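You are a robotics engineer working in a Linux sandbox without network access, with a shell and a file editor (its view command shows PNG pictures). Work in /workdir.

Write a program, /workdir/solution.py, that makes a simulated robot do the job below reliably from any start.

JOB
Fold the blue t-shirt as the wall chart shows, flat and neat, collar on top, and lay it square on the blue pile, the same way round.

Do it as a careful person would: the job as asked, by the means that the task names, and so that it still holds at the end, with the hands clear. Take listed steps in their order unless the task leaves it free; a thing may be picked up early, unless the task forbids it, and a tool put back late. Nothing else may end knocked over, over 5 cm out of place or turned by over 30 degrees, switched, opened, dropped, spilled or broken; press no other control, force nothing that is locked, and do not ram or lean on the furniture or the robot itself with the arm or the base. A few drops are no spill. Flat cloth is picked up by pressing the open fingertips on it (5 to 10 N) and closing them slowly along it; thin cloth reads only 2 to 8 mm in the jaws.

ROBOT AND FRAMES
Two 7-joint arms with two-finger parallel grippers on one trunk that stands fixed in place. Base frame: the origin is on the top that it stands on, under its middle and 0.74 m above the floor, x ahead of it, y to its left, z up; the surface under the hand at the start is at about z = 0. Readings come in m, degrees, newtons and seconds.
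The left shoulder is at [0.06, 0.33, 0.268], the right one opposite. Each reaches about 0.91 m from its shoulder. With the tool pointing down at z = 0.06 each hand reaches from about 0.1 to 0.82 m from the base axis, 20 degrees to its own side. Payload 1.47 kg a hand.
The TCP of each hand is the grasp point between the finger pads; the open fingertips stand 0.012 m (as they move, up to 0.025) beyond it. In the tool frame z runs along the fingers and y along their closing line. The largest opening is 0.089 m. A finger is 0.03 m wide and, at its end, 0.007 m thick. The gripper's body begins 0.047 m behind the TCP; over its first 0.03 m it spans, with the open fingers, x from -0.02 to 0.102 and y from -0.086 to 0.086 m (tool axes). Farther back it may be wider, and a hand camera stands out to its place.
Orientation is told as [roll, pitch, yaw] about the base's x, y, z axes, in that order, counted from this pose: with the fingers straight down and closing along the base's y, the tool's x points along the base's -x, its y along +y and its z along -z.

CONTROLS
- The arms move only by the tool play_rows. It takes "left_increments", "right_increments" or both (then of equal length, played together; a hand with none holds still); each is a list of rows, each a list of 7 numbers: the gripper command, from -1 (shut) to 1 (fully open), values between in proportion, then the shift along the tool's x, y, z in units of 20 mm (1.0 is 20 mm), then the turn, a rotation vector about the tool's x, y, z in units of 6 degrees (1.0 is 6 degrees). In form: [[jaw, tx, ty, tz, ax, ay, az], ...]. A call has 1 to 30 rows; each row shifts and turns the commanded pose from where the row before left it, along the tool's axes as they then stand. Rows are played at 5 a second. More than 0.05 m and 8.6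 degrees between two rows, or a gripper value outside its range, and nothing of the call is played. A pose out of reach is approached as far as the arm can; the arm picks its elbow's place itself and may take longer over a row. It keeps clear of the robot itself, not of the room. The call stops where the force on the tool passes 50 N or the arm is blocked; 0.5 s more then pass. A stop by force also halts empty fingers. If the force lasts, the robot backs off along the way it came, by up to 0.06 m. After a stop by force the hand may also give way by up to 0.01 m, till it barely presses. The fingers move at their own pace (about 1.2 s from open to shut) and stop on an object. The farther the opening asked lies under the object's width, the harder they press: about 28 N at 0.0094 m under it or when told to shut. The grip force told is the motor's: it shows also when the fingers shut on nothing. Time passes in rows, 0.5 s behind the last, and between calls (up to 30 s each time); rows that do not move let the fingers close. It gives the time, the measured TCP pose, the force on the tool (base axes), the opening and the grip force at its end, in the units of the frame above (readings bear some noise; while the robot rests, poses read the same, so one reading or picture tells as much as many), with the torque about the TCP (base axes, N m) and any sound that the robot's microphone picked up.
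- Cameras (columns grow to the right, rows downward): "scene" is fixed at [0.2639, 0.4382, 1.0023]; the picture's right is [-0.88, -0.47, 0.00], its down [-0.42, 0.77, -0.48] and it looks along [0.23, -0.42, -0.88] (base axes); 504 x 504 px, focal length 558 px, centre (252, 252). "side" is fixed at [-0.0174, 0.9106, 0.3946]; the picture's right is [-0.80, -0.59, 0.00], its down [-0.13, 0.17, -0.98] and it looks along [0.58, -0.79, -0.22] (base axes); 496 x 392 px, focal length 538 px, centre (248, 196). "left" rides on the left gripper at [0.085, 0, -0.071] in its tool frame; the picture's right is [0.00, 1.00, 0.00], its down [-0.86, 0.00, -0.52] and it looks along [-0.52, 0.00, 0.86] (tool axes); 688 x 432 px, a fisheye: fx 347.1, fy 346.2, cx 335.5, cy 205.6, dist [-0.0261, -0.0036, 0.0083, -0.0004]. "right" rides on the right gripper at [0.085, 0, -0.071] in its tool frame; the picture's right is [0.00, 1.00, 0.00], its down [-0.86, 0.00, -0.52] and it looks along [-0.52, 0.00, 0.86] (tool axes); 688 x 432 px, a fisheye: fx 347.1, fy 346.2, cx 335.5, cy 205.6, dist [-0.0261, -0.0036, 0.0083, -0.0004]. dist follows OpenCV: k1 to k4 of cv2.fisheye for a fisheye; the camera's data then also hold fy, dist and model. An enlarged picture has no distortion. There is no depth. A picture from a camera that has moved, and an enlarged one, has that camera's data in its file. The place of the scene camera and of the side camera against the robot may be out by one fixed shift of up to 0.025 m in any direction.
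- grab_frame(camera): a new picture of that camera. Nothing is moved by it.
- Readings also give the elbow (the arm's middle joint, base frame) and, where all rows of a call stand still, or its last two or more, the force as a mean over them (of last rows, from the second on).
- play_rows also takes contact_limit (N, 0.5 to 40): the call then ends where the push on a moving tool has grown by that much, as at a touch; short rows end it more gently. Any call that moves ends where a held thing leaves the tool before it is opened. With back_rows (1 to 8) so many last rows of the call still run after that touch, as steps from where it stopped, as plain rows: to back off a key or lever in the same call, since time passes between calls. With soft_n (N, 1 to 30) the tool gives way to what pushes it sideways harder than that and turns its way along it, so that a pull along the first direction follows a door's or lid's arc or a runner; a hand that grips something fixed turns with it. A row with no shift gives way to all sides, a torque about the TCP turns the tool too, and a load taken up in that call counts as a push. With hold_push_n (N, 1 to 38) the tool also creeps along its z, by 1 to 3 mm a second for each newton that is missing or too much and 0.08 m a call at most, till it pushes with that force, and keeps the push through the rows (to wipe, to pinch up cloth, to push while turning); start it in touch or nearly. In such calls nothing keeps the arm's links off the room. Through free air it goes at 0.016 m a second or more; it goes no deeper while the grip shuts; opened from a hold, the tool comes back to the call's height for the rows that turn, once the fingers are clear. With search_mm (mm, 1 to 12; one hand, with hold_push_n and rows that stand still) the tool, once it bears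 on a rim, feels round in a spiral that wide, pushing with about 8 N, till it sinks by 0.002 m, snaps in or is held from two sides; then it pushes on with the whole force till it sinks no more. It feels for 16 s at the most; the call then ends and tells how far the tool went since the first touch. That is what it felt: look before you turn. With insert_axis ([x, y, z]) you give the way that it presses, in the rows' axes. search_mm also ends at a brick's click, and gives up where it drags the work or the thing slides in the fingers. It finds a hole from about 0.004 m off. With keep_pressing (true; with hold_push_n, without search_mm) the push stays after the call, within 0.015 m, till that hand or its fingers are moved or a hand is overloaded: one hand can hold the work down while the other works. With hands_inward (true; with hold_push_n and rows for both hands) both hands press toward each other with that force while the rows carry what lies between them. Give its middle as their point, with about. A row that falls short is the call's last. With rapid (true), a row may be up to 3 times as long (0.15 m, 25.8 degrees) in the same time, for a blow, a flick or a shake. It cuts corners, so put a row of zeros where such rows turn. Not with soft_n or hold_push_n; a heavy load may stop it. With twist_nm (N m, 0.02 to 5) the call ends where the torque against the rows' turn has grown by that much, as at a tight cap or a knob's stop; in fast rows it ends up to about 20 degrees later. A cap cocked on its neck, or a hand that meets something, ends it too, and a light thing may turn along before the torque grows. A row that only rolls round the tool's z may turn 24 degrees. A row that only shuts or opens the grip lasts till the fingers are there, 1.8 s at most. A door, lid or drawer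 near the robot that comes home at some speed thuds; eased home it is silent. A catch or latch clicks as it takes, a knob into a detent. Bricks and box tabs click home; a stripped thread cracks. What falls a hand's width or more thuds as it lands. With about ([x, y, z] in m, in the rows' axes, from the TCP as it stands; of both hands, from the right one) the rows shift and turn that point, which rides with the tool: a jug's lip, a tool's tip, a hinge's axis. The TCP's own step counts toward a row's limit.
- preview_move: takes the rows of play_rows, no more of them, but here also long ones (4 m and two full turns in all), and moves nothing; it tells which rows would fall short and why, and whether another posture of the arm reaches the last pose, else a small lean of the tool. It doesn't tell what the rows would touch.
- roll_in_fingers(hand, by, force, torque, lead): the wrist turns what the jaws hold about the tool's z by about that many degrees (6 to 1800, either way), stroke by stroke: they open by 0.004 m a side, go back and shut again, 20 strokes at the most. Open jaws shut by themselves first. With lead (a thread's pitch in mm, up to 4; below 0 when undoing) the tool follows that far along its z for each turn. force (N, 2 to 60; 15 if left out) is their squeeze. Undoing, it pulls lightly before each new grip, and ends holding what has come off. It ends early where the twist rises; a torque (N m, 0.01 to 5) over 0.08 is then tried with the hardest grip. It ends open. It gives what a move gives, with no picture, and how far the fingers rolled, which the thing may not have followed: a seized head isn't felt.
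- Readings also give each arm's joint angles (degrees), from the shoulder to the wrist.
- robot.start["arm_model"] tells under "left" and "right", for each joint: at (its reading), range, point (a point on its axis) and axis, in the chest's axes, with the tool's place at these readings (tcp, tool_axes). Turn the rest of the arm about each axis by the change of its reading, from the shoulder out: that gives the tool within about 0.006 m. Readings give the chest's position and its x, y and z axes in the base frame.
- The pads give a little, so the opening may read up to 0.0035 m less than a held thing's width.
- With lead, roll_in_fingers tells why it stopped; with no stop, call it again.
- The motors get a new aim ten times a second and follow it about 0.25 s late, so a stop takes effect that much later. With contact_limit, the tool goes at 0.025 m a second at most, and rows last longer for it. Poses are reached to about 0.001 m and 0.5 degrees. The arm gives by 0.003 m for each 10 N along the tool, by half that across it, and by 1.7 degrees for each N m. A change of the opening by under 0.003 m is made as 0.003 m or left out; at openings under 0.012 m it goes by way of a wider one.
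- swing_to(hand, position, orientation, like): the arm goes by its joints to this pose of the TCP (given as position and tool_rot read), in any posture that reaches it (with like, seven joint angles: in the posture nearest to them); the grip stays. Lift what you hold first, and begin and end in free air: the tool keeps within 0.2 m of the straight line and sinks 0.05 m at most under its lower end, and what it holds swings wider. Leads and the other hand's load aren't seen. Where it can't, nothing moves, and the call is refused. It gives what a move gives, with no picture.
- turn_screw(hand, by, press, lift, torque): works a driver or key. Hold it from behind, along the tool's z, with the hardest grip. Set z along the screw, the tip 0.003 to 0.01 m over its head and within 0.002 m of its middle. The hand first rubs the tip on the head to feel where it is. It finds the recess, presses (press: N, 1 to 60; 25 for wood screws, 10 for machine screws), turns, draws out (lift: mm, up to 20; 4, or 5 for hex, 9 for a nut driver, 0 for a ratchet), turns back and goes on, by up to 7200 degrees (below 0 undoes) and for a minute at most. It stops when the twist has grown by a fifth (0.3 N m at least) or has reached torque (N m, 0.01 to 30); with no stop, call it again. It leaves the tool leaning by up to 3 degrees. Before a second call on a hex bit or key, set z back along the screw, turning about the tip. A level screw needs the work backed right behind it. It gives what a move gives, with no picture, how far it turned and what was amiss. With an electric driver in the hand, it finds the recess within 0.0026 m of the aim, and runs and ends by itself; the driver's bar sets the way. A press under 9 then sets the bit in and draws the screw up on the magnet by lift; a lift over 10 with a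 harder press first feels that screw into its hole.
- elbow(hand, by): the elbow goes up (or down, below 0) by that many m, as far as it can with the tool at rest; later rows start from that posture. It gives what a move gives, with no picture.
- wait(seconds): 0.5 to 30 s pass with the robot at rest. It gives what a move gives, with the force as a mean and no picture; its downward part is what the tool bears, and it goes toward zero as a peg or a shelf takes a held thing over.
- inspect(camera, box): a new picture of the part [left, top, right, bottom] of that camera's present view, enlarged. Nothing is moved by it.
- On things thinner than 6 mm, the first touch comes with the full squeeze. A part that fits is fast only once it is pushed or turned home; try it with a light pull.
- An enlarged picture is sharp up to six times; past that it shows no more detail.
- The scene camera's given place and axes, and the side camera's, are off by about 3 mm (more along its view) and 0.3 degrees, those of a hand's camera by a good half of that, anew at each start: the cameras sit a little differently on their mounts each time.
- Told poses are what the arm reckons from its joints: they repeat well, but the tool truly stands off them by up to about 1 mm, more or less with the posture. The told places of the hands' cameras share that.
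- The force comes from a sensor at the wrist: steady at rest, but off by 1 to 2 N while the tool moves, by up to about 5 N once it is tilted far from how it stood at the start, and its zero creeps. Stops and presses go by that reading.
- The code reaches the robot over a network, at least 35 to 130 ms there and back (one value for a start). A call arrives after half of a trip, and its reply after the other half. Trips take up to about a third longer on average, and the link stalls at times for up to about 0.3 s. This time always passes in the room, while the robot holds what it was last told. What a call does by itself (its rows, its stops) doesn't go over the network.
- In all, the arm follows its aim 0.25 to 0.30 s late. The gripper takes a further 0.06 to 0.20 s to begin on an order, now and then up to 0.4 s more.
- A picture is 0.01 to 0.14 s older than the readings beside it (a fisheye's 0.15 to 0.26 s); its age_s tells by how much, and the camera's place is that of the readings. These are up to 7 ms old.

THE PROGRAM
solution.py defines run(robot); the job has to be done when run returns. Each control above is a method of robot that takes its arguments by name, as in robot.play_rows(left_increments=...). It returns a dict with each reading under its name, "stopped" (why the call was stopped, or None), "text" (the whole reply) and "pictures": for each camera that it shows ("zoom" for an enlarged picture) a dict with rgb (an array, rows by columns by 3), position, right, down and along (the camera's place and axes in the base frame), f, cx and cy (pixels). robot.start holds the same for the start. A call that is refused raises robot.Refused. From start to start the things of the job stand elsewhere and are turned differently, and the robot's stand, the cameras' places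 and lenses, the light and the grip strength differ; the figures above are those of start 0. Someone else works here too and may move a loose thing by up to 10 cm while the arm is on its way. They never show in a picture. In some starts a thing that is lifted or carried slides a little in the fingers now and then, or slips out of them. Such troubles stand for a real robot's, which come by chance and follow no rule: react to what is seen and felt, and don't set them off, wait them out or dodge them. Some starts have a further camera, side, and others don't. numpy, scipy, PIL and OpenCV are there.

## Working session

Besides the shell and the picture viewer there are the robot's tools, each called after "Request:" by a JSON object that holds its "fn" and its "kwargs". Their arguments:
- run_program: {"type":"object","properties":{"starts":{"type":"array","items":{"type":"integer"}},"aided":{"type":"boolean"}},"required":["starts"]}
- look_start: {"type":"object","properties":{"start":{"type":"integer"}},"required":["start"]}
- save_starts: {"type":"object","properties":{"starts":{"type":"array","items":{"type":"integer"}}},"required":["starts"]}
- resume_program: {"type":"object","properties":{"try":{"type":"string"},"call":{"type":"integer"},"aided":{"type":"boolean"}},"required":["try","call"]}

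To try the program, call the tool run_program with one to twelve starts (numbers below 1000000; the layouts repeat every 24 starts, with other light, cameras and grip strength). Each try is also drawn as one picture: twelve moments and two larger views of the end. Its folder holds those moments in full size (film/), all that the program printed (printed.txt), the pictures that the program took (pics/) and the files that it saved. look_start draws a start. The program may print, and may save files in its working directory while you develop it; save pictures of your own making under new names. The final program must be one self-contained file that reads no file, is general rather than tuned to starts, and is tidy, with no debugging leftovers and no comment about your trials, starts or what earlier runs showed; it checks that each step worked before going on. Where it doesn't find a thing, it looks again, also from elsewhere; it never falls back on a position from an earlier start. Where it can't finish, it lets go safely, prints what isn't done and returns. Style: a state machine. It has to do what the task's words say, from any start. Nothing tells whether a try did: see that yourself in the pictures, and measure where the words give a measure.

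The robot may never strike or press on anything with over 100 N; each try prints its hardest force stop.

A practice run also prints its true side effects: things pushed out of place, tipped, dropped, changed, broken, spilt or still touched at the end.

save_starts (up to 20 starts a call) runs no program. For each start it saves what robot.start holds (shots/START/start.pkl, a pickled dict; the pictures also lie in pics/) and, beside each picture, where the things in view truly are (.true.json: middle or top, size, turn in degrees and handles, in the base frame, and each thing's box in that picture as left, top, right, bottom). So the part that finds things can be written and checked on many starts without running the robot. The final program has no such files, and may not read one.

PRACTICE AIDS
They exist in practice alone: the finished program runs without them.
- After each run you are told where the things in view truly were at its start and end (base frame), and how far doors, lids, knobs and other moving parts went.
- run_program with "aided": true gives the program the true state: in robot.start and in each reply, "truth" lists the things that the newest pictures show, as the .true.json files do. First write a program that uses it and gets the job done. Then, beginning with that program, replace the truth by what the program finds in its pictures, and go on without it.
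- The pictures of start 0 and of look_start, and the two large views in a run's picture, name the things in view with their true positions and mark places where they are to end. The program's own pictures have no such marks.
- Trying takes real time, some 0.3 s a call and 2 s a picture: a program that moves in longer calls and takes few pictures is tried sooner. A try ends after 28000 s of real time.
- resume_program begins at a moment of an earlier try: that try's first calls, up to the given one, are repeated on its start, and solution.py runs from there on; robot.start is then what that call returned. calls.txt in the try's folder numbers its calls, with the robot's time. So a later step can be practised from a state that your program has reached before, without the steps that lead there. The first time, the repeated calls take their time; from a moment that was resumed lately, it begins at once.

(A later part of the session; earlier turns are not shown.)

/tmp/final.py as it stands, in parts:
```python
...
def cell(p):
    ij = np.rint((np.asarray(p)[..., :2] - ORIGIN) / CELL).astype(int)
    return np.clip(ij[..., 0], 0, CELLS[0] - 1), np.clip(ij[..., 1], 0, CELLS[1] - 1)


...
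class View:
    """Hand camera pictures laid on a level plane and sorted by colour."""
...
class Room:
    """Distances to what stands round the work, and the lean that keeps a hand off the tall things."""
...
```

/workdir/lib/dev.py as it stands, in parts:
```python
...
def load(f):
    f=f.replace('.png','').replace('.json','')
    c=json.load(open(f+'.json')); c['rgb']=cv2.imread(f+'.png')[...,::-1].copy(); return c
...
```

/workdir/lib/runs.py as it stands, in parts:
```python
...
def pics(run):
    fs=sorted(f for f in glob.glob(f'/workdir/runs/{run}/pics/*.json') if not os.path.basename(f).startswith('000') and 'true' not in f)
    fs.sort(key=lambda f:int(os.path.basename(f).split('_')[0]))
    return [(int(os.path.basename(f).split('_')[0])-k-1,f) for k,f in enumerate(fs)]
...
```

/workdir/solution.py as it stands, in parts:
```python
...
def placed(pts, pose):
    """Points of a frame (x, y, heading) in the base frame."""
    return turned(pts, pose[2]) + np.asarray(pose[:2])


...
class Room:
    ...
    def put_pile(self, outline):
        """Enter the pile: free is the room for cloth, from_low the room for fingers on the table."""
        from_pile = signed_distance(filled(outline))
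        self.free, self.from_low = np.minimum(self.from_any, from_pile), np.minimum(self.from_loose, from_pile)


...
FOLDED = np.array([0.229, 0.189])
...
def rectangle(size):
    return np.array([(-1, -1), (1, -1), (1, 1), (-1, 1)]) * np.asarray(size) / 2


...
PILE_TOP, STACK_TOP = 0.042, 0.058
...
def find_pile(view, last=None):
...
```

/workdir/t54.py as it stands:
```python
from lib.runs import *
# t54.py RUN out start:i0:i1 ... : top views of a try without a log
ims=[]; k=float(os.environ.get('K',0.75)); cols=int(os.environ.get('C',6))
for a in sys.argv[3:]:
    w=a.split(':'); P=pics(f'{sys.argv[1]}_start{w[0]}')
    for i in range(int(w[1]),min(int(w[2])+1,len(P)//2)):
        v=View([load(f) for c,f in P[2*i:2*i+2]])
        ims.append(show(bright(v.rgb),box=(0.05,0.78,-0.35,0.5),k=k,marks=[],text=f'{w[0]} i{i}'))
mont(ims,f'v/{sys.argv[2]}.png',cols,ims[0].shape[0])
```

View /workdir/v/out.png

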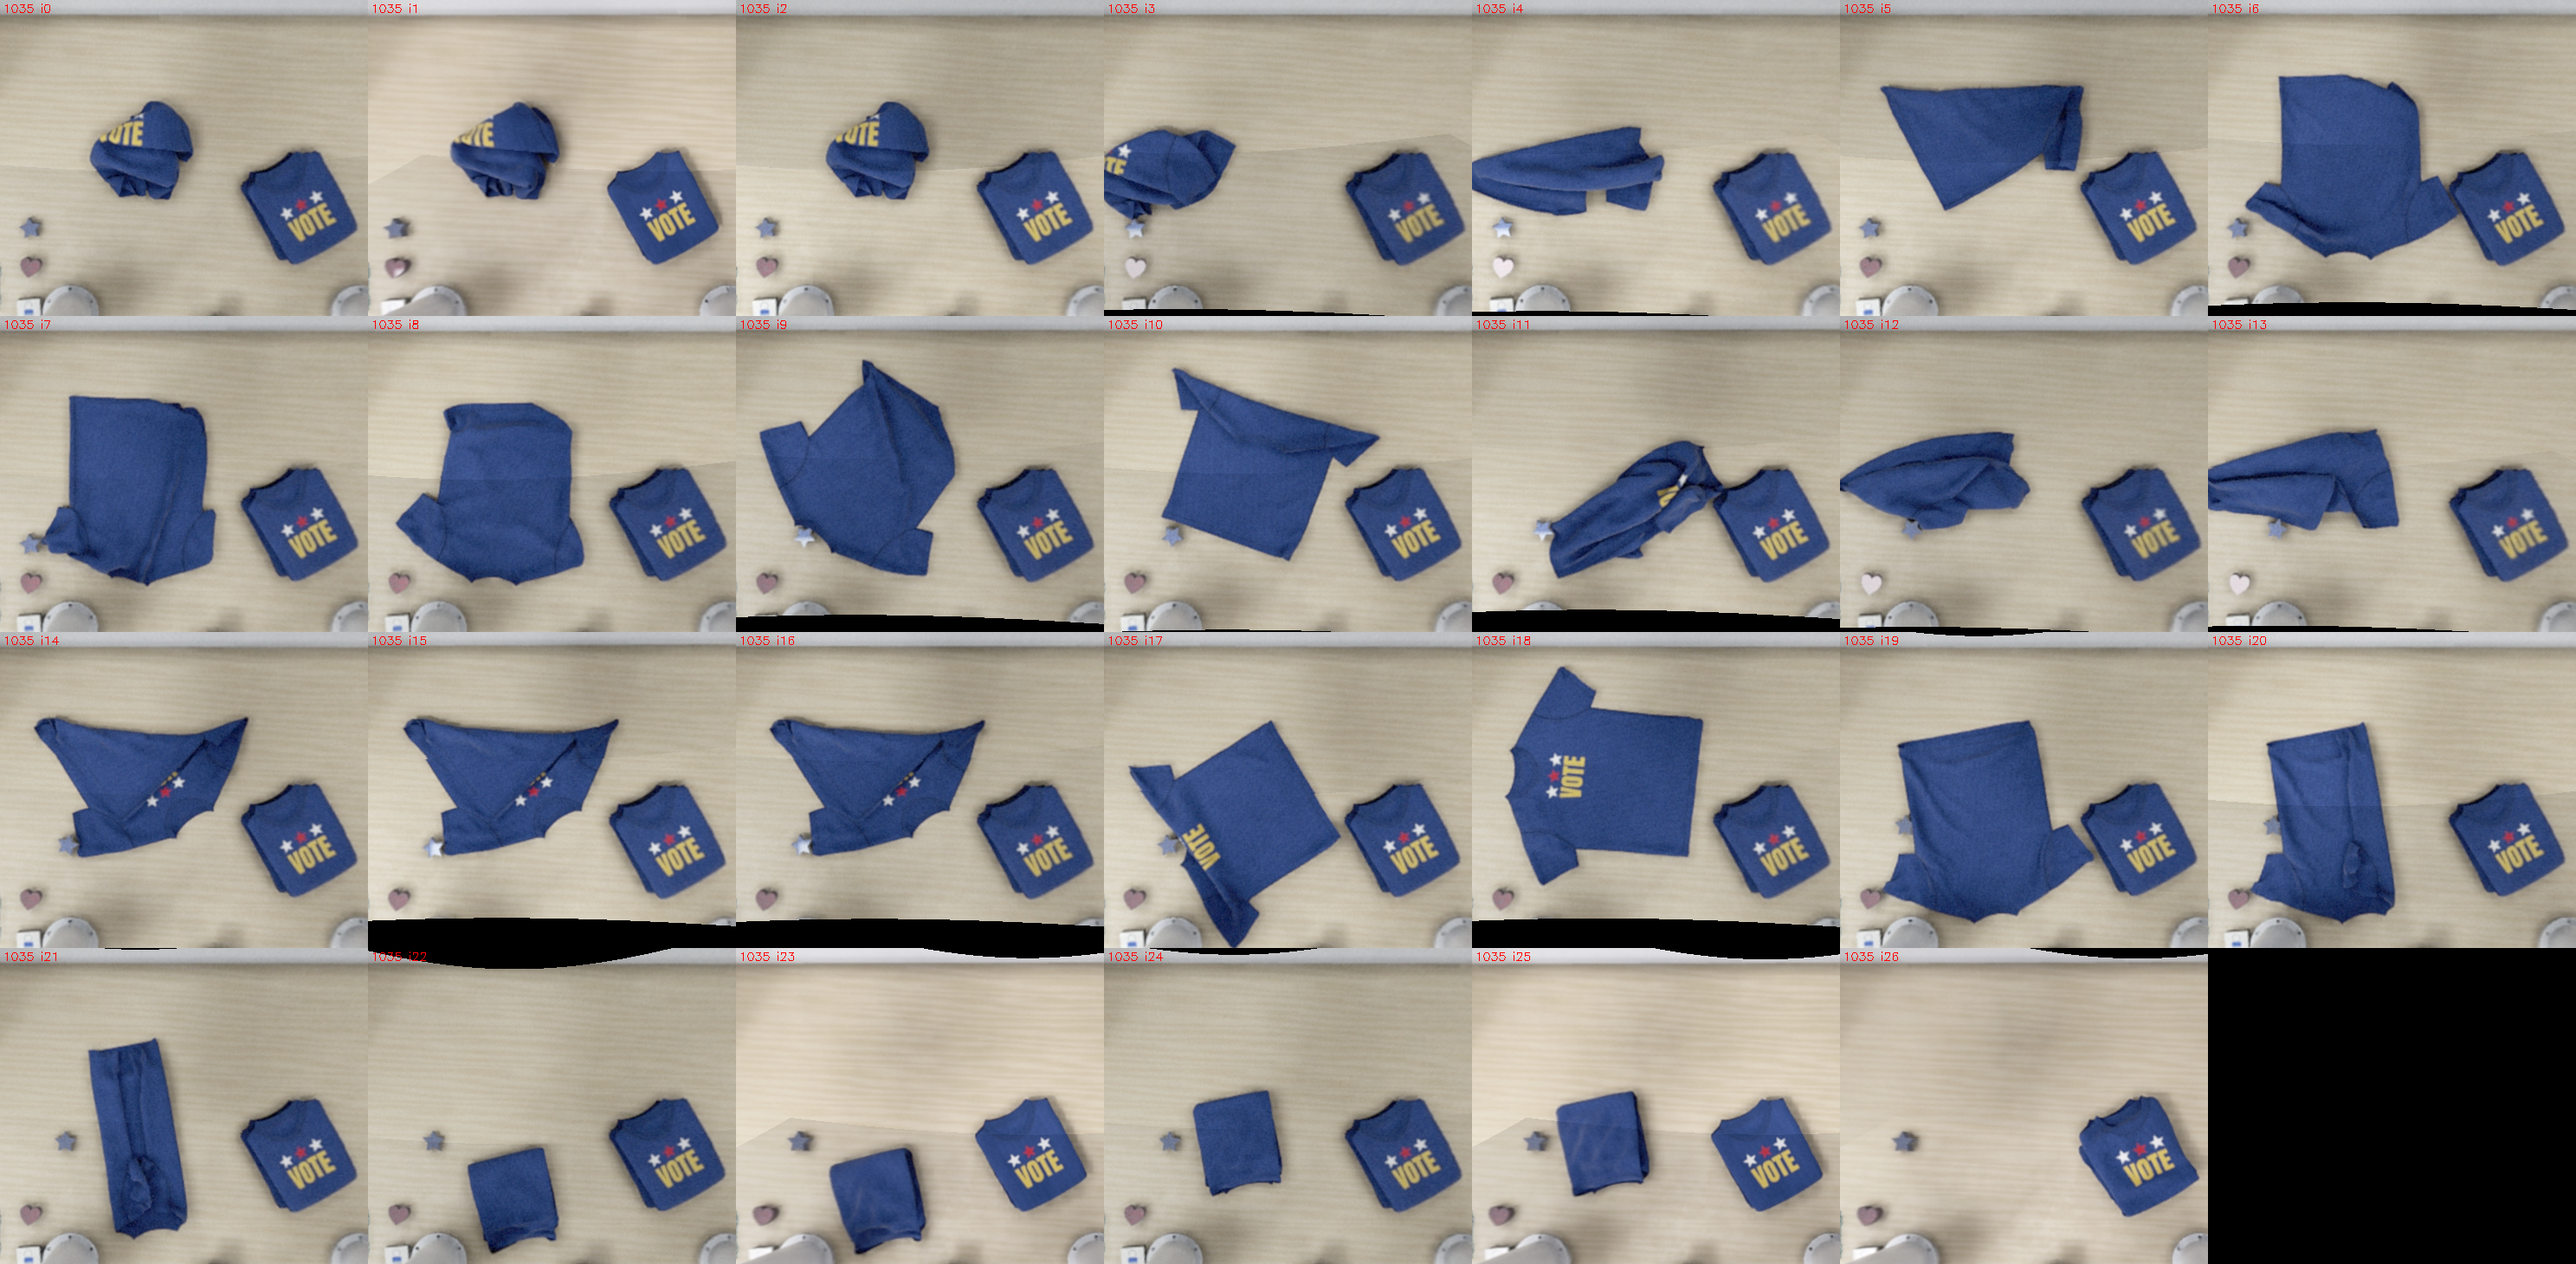

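View /workdir/runs/026_start1035/film.png

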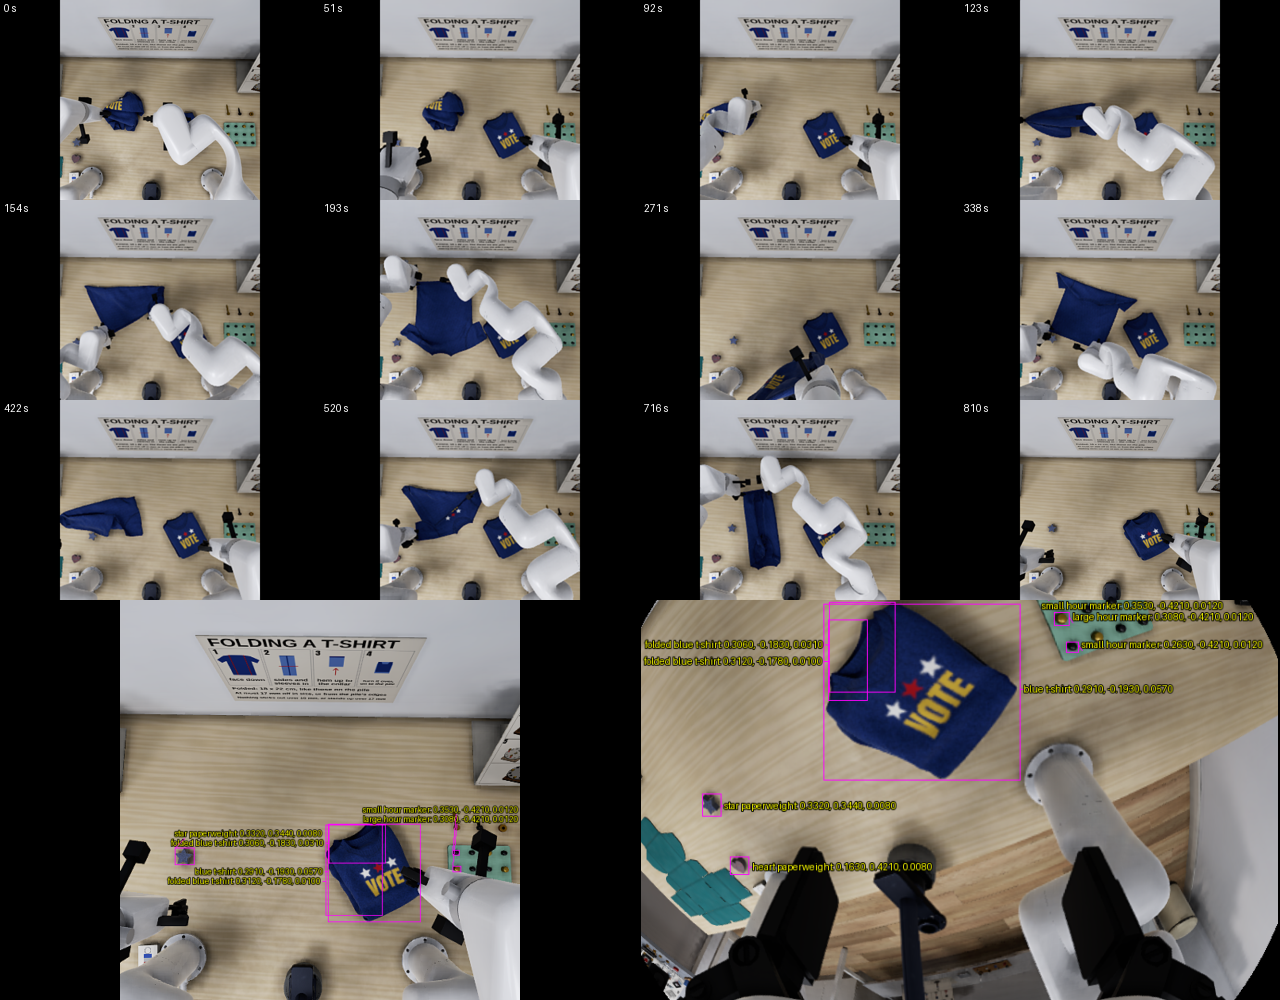

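```bash
cd /workdir; export OMP_NUM_THREADS=1; K=0.5 C=11 timeout 100 python3 t54.py 026 out 1033:0:61; cat > t65.py <<'EOF'
from lib.runs import *
for s,star in ((1035,(0.255,0.421)),(1026,(0.255,0.421)),(1025,(0.205,0.421)),(1030,(0.155,0.421))):
    P=pics(f'026_start{s}')
    room=Room([View([load(f) for c,f in P[2*i:2*i+2]]) for i in (0,1)])
    print(s,'free at star',np.round(room.free[cell(np.array(star))],3),'beside',[np.round(room.free[cell(np.array(star)+d)],3) for d in ((0,-0.04),(0.04,0),(0,-0.08))])
EOF
timeout 100 python3 t65.py; cat runs/026_start1033/printed.txt
```

```text
Not done: the shirt does not lie neatly folded on the pile after many attempts
Traceback (most recent call last):
  File "/workdir/t65.py", line 5, in <module>
    print(s,'free at star',np.round(room.free[cell(np.array(star))],3),'beside',[np.round(room.free[cell(np.array(star)+d)],3) for d in ((0,-0.04),(0.04,0),(0,-0.08))])
                                    ~~~~~~~~~^^^^^^^^^^^^^^^^^^^^^^
TypeError: 'NoneType' object is not subscriptable
```

View /workdir/v/out.png

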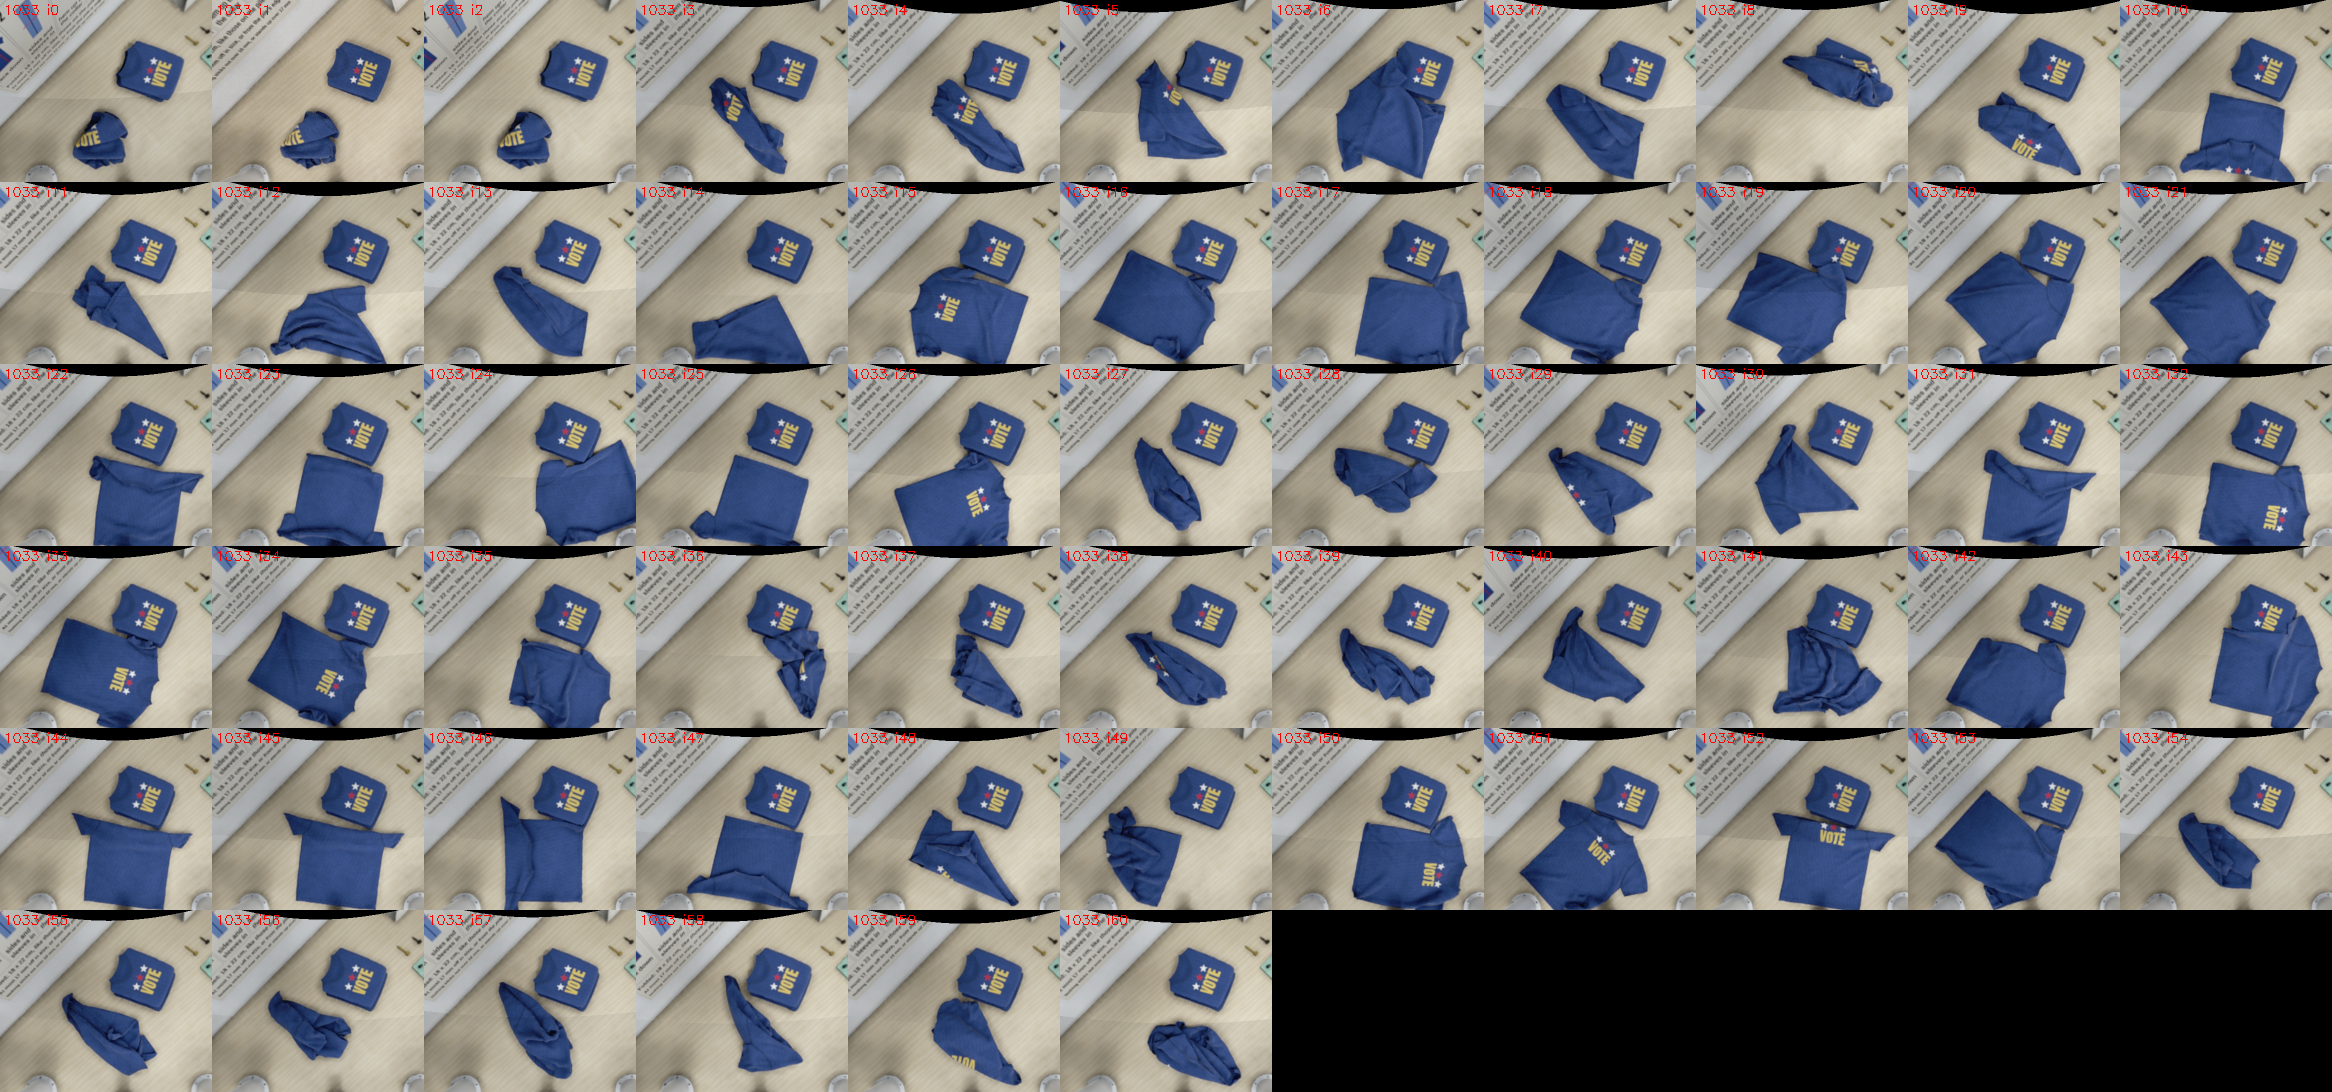

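```bash
cd /workdir; export OMP_NUM_THREADS=1; cat > t65.py <<'EOF'
from lib.runs import *
P=pics('026_start1033'); last=None
for i in (0,2,7,9,11,30,54,60):
    last=find_pile(View([load(f) for c,f in P[2*i:2*i+2]],PILE_TOP-.002),last); print(i,np.round(last,3))
for s,star in ((1035,(0.255,0.421)),):
    P=pics(f'026_start{s}')
    room=Room([View([load(f) for c,f in P[2*i:2*i+2]]) for i in (0,1)])
    room.put_pile(placed(rectangle(FOLDED+0.015),np.array([0.305,-0.183,28.8])))
    print(s,'free at star',np.round(room.free[cell(np.array(star))],3),'beside',[np.round(room.free[cell(np.array(star)+d)],3) for d in ((0,-0.04),(0.04,0),(0,-0.08))])
EOF
timeout 100 python3 t65.py; cmp solution.py runs/026_start1024/solution.py && echo same as tested; grep -n "open(\|truth\|#DEV\|pickle" solution.py; tail -32 solution.py
```

```text
0 [ 0.488 -0.089 69.49 ]
2 [ 0.488 -0.089 69.83 ]
7 [ 0.486 -0.089 69.511]
9 [ 0.494 -0.065 66.021]
11 [ 0.496 -0.065 66.261]
30 [ 0.494 -0.062 66.353]
54 [ 0.495 -0.058 67.429]
60 [ 0.495 -0.059 67.072]
1035 free at star -0.038 beside [np.float64(0.003), np.float64(-0.003), np.float64(0.043)]
same as tested
        for pose in prints(view) or prints(View(self.pictures("left", self.pile[:2])[0], STACK_TOP)):
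            off = np.r_[local(pose[:2], self.pile) - PRINT_ON_PILE, wrap(pose[2] - self.pile[2])]
            flanks = np.array([self.flank(self.pile + [0, 0, off[2] / 2], side, -0.09, 0.085) for side in (1, -1)])
            bulge = np.max(flanks.max(1) - np.median(flanks, 1))
            if np.all(np.abs(off) < [0.026, 0.025, 10]) and overhang < 0.023 and bulge < np.interp(len(self.done), (15, 35), (0.0105, 0.015)):
                return None
        if len(self.done) > MOST_STEPS - 20:
            raise Unfinished("the shirt lies on the pile, but not neatly enough")
        self.look(self.pile[:2])
        return self.string_out

    def recover(self, faults):
        """Let go of whatever is held and look anew; the next step keeps clear of the grips that went wrong."""
        self.arms.let_go([hand for hand in HANDS if self.arms.gap[hand] < OPEN] or HANDS)
        self.room.barred += faults
        self.released = []
        self.look(self.shirt.middle)
        self.step("recover")
        return self.check()


def run(robot):
    job = Job(robot)
    state = job.survey
    try:
        while state:
            try:
                state = state()
            except Mishap as mishap:
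                state = job.recover(mishap.args)
    except Unfinished as reason:
        print("Not done:", reason)
```

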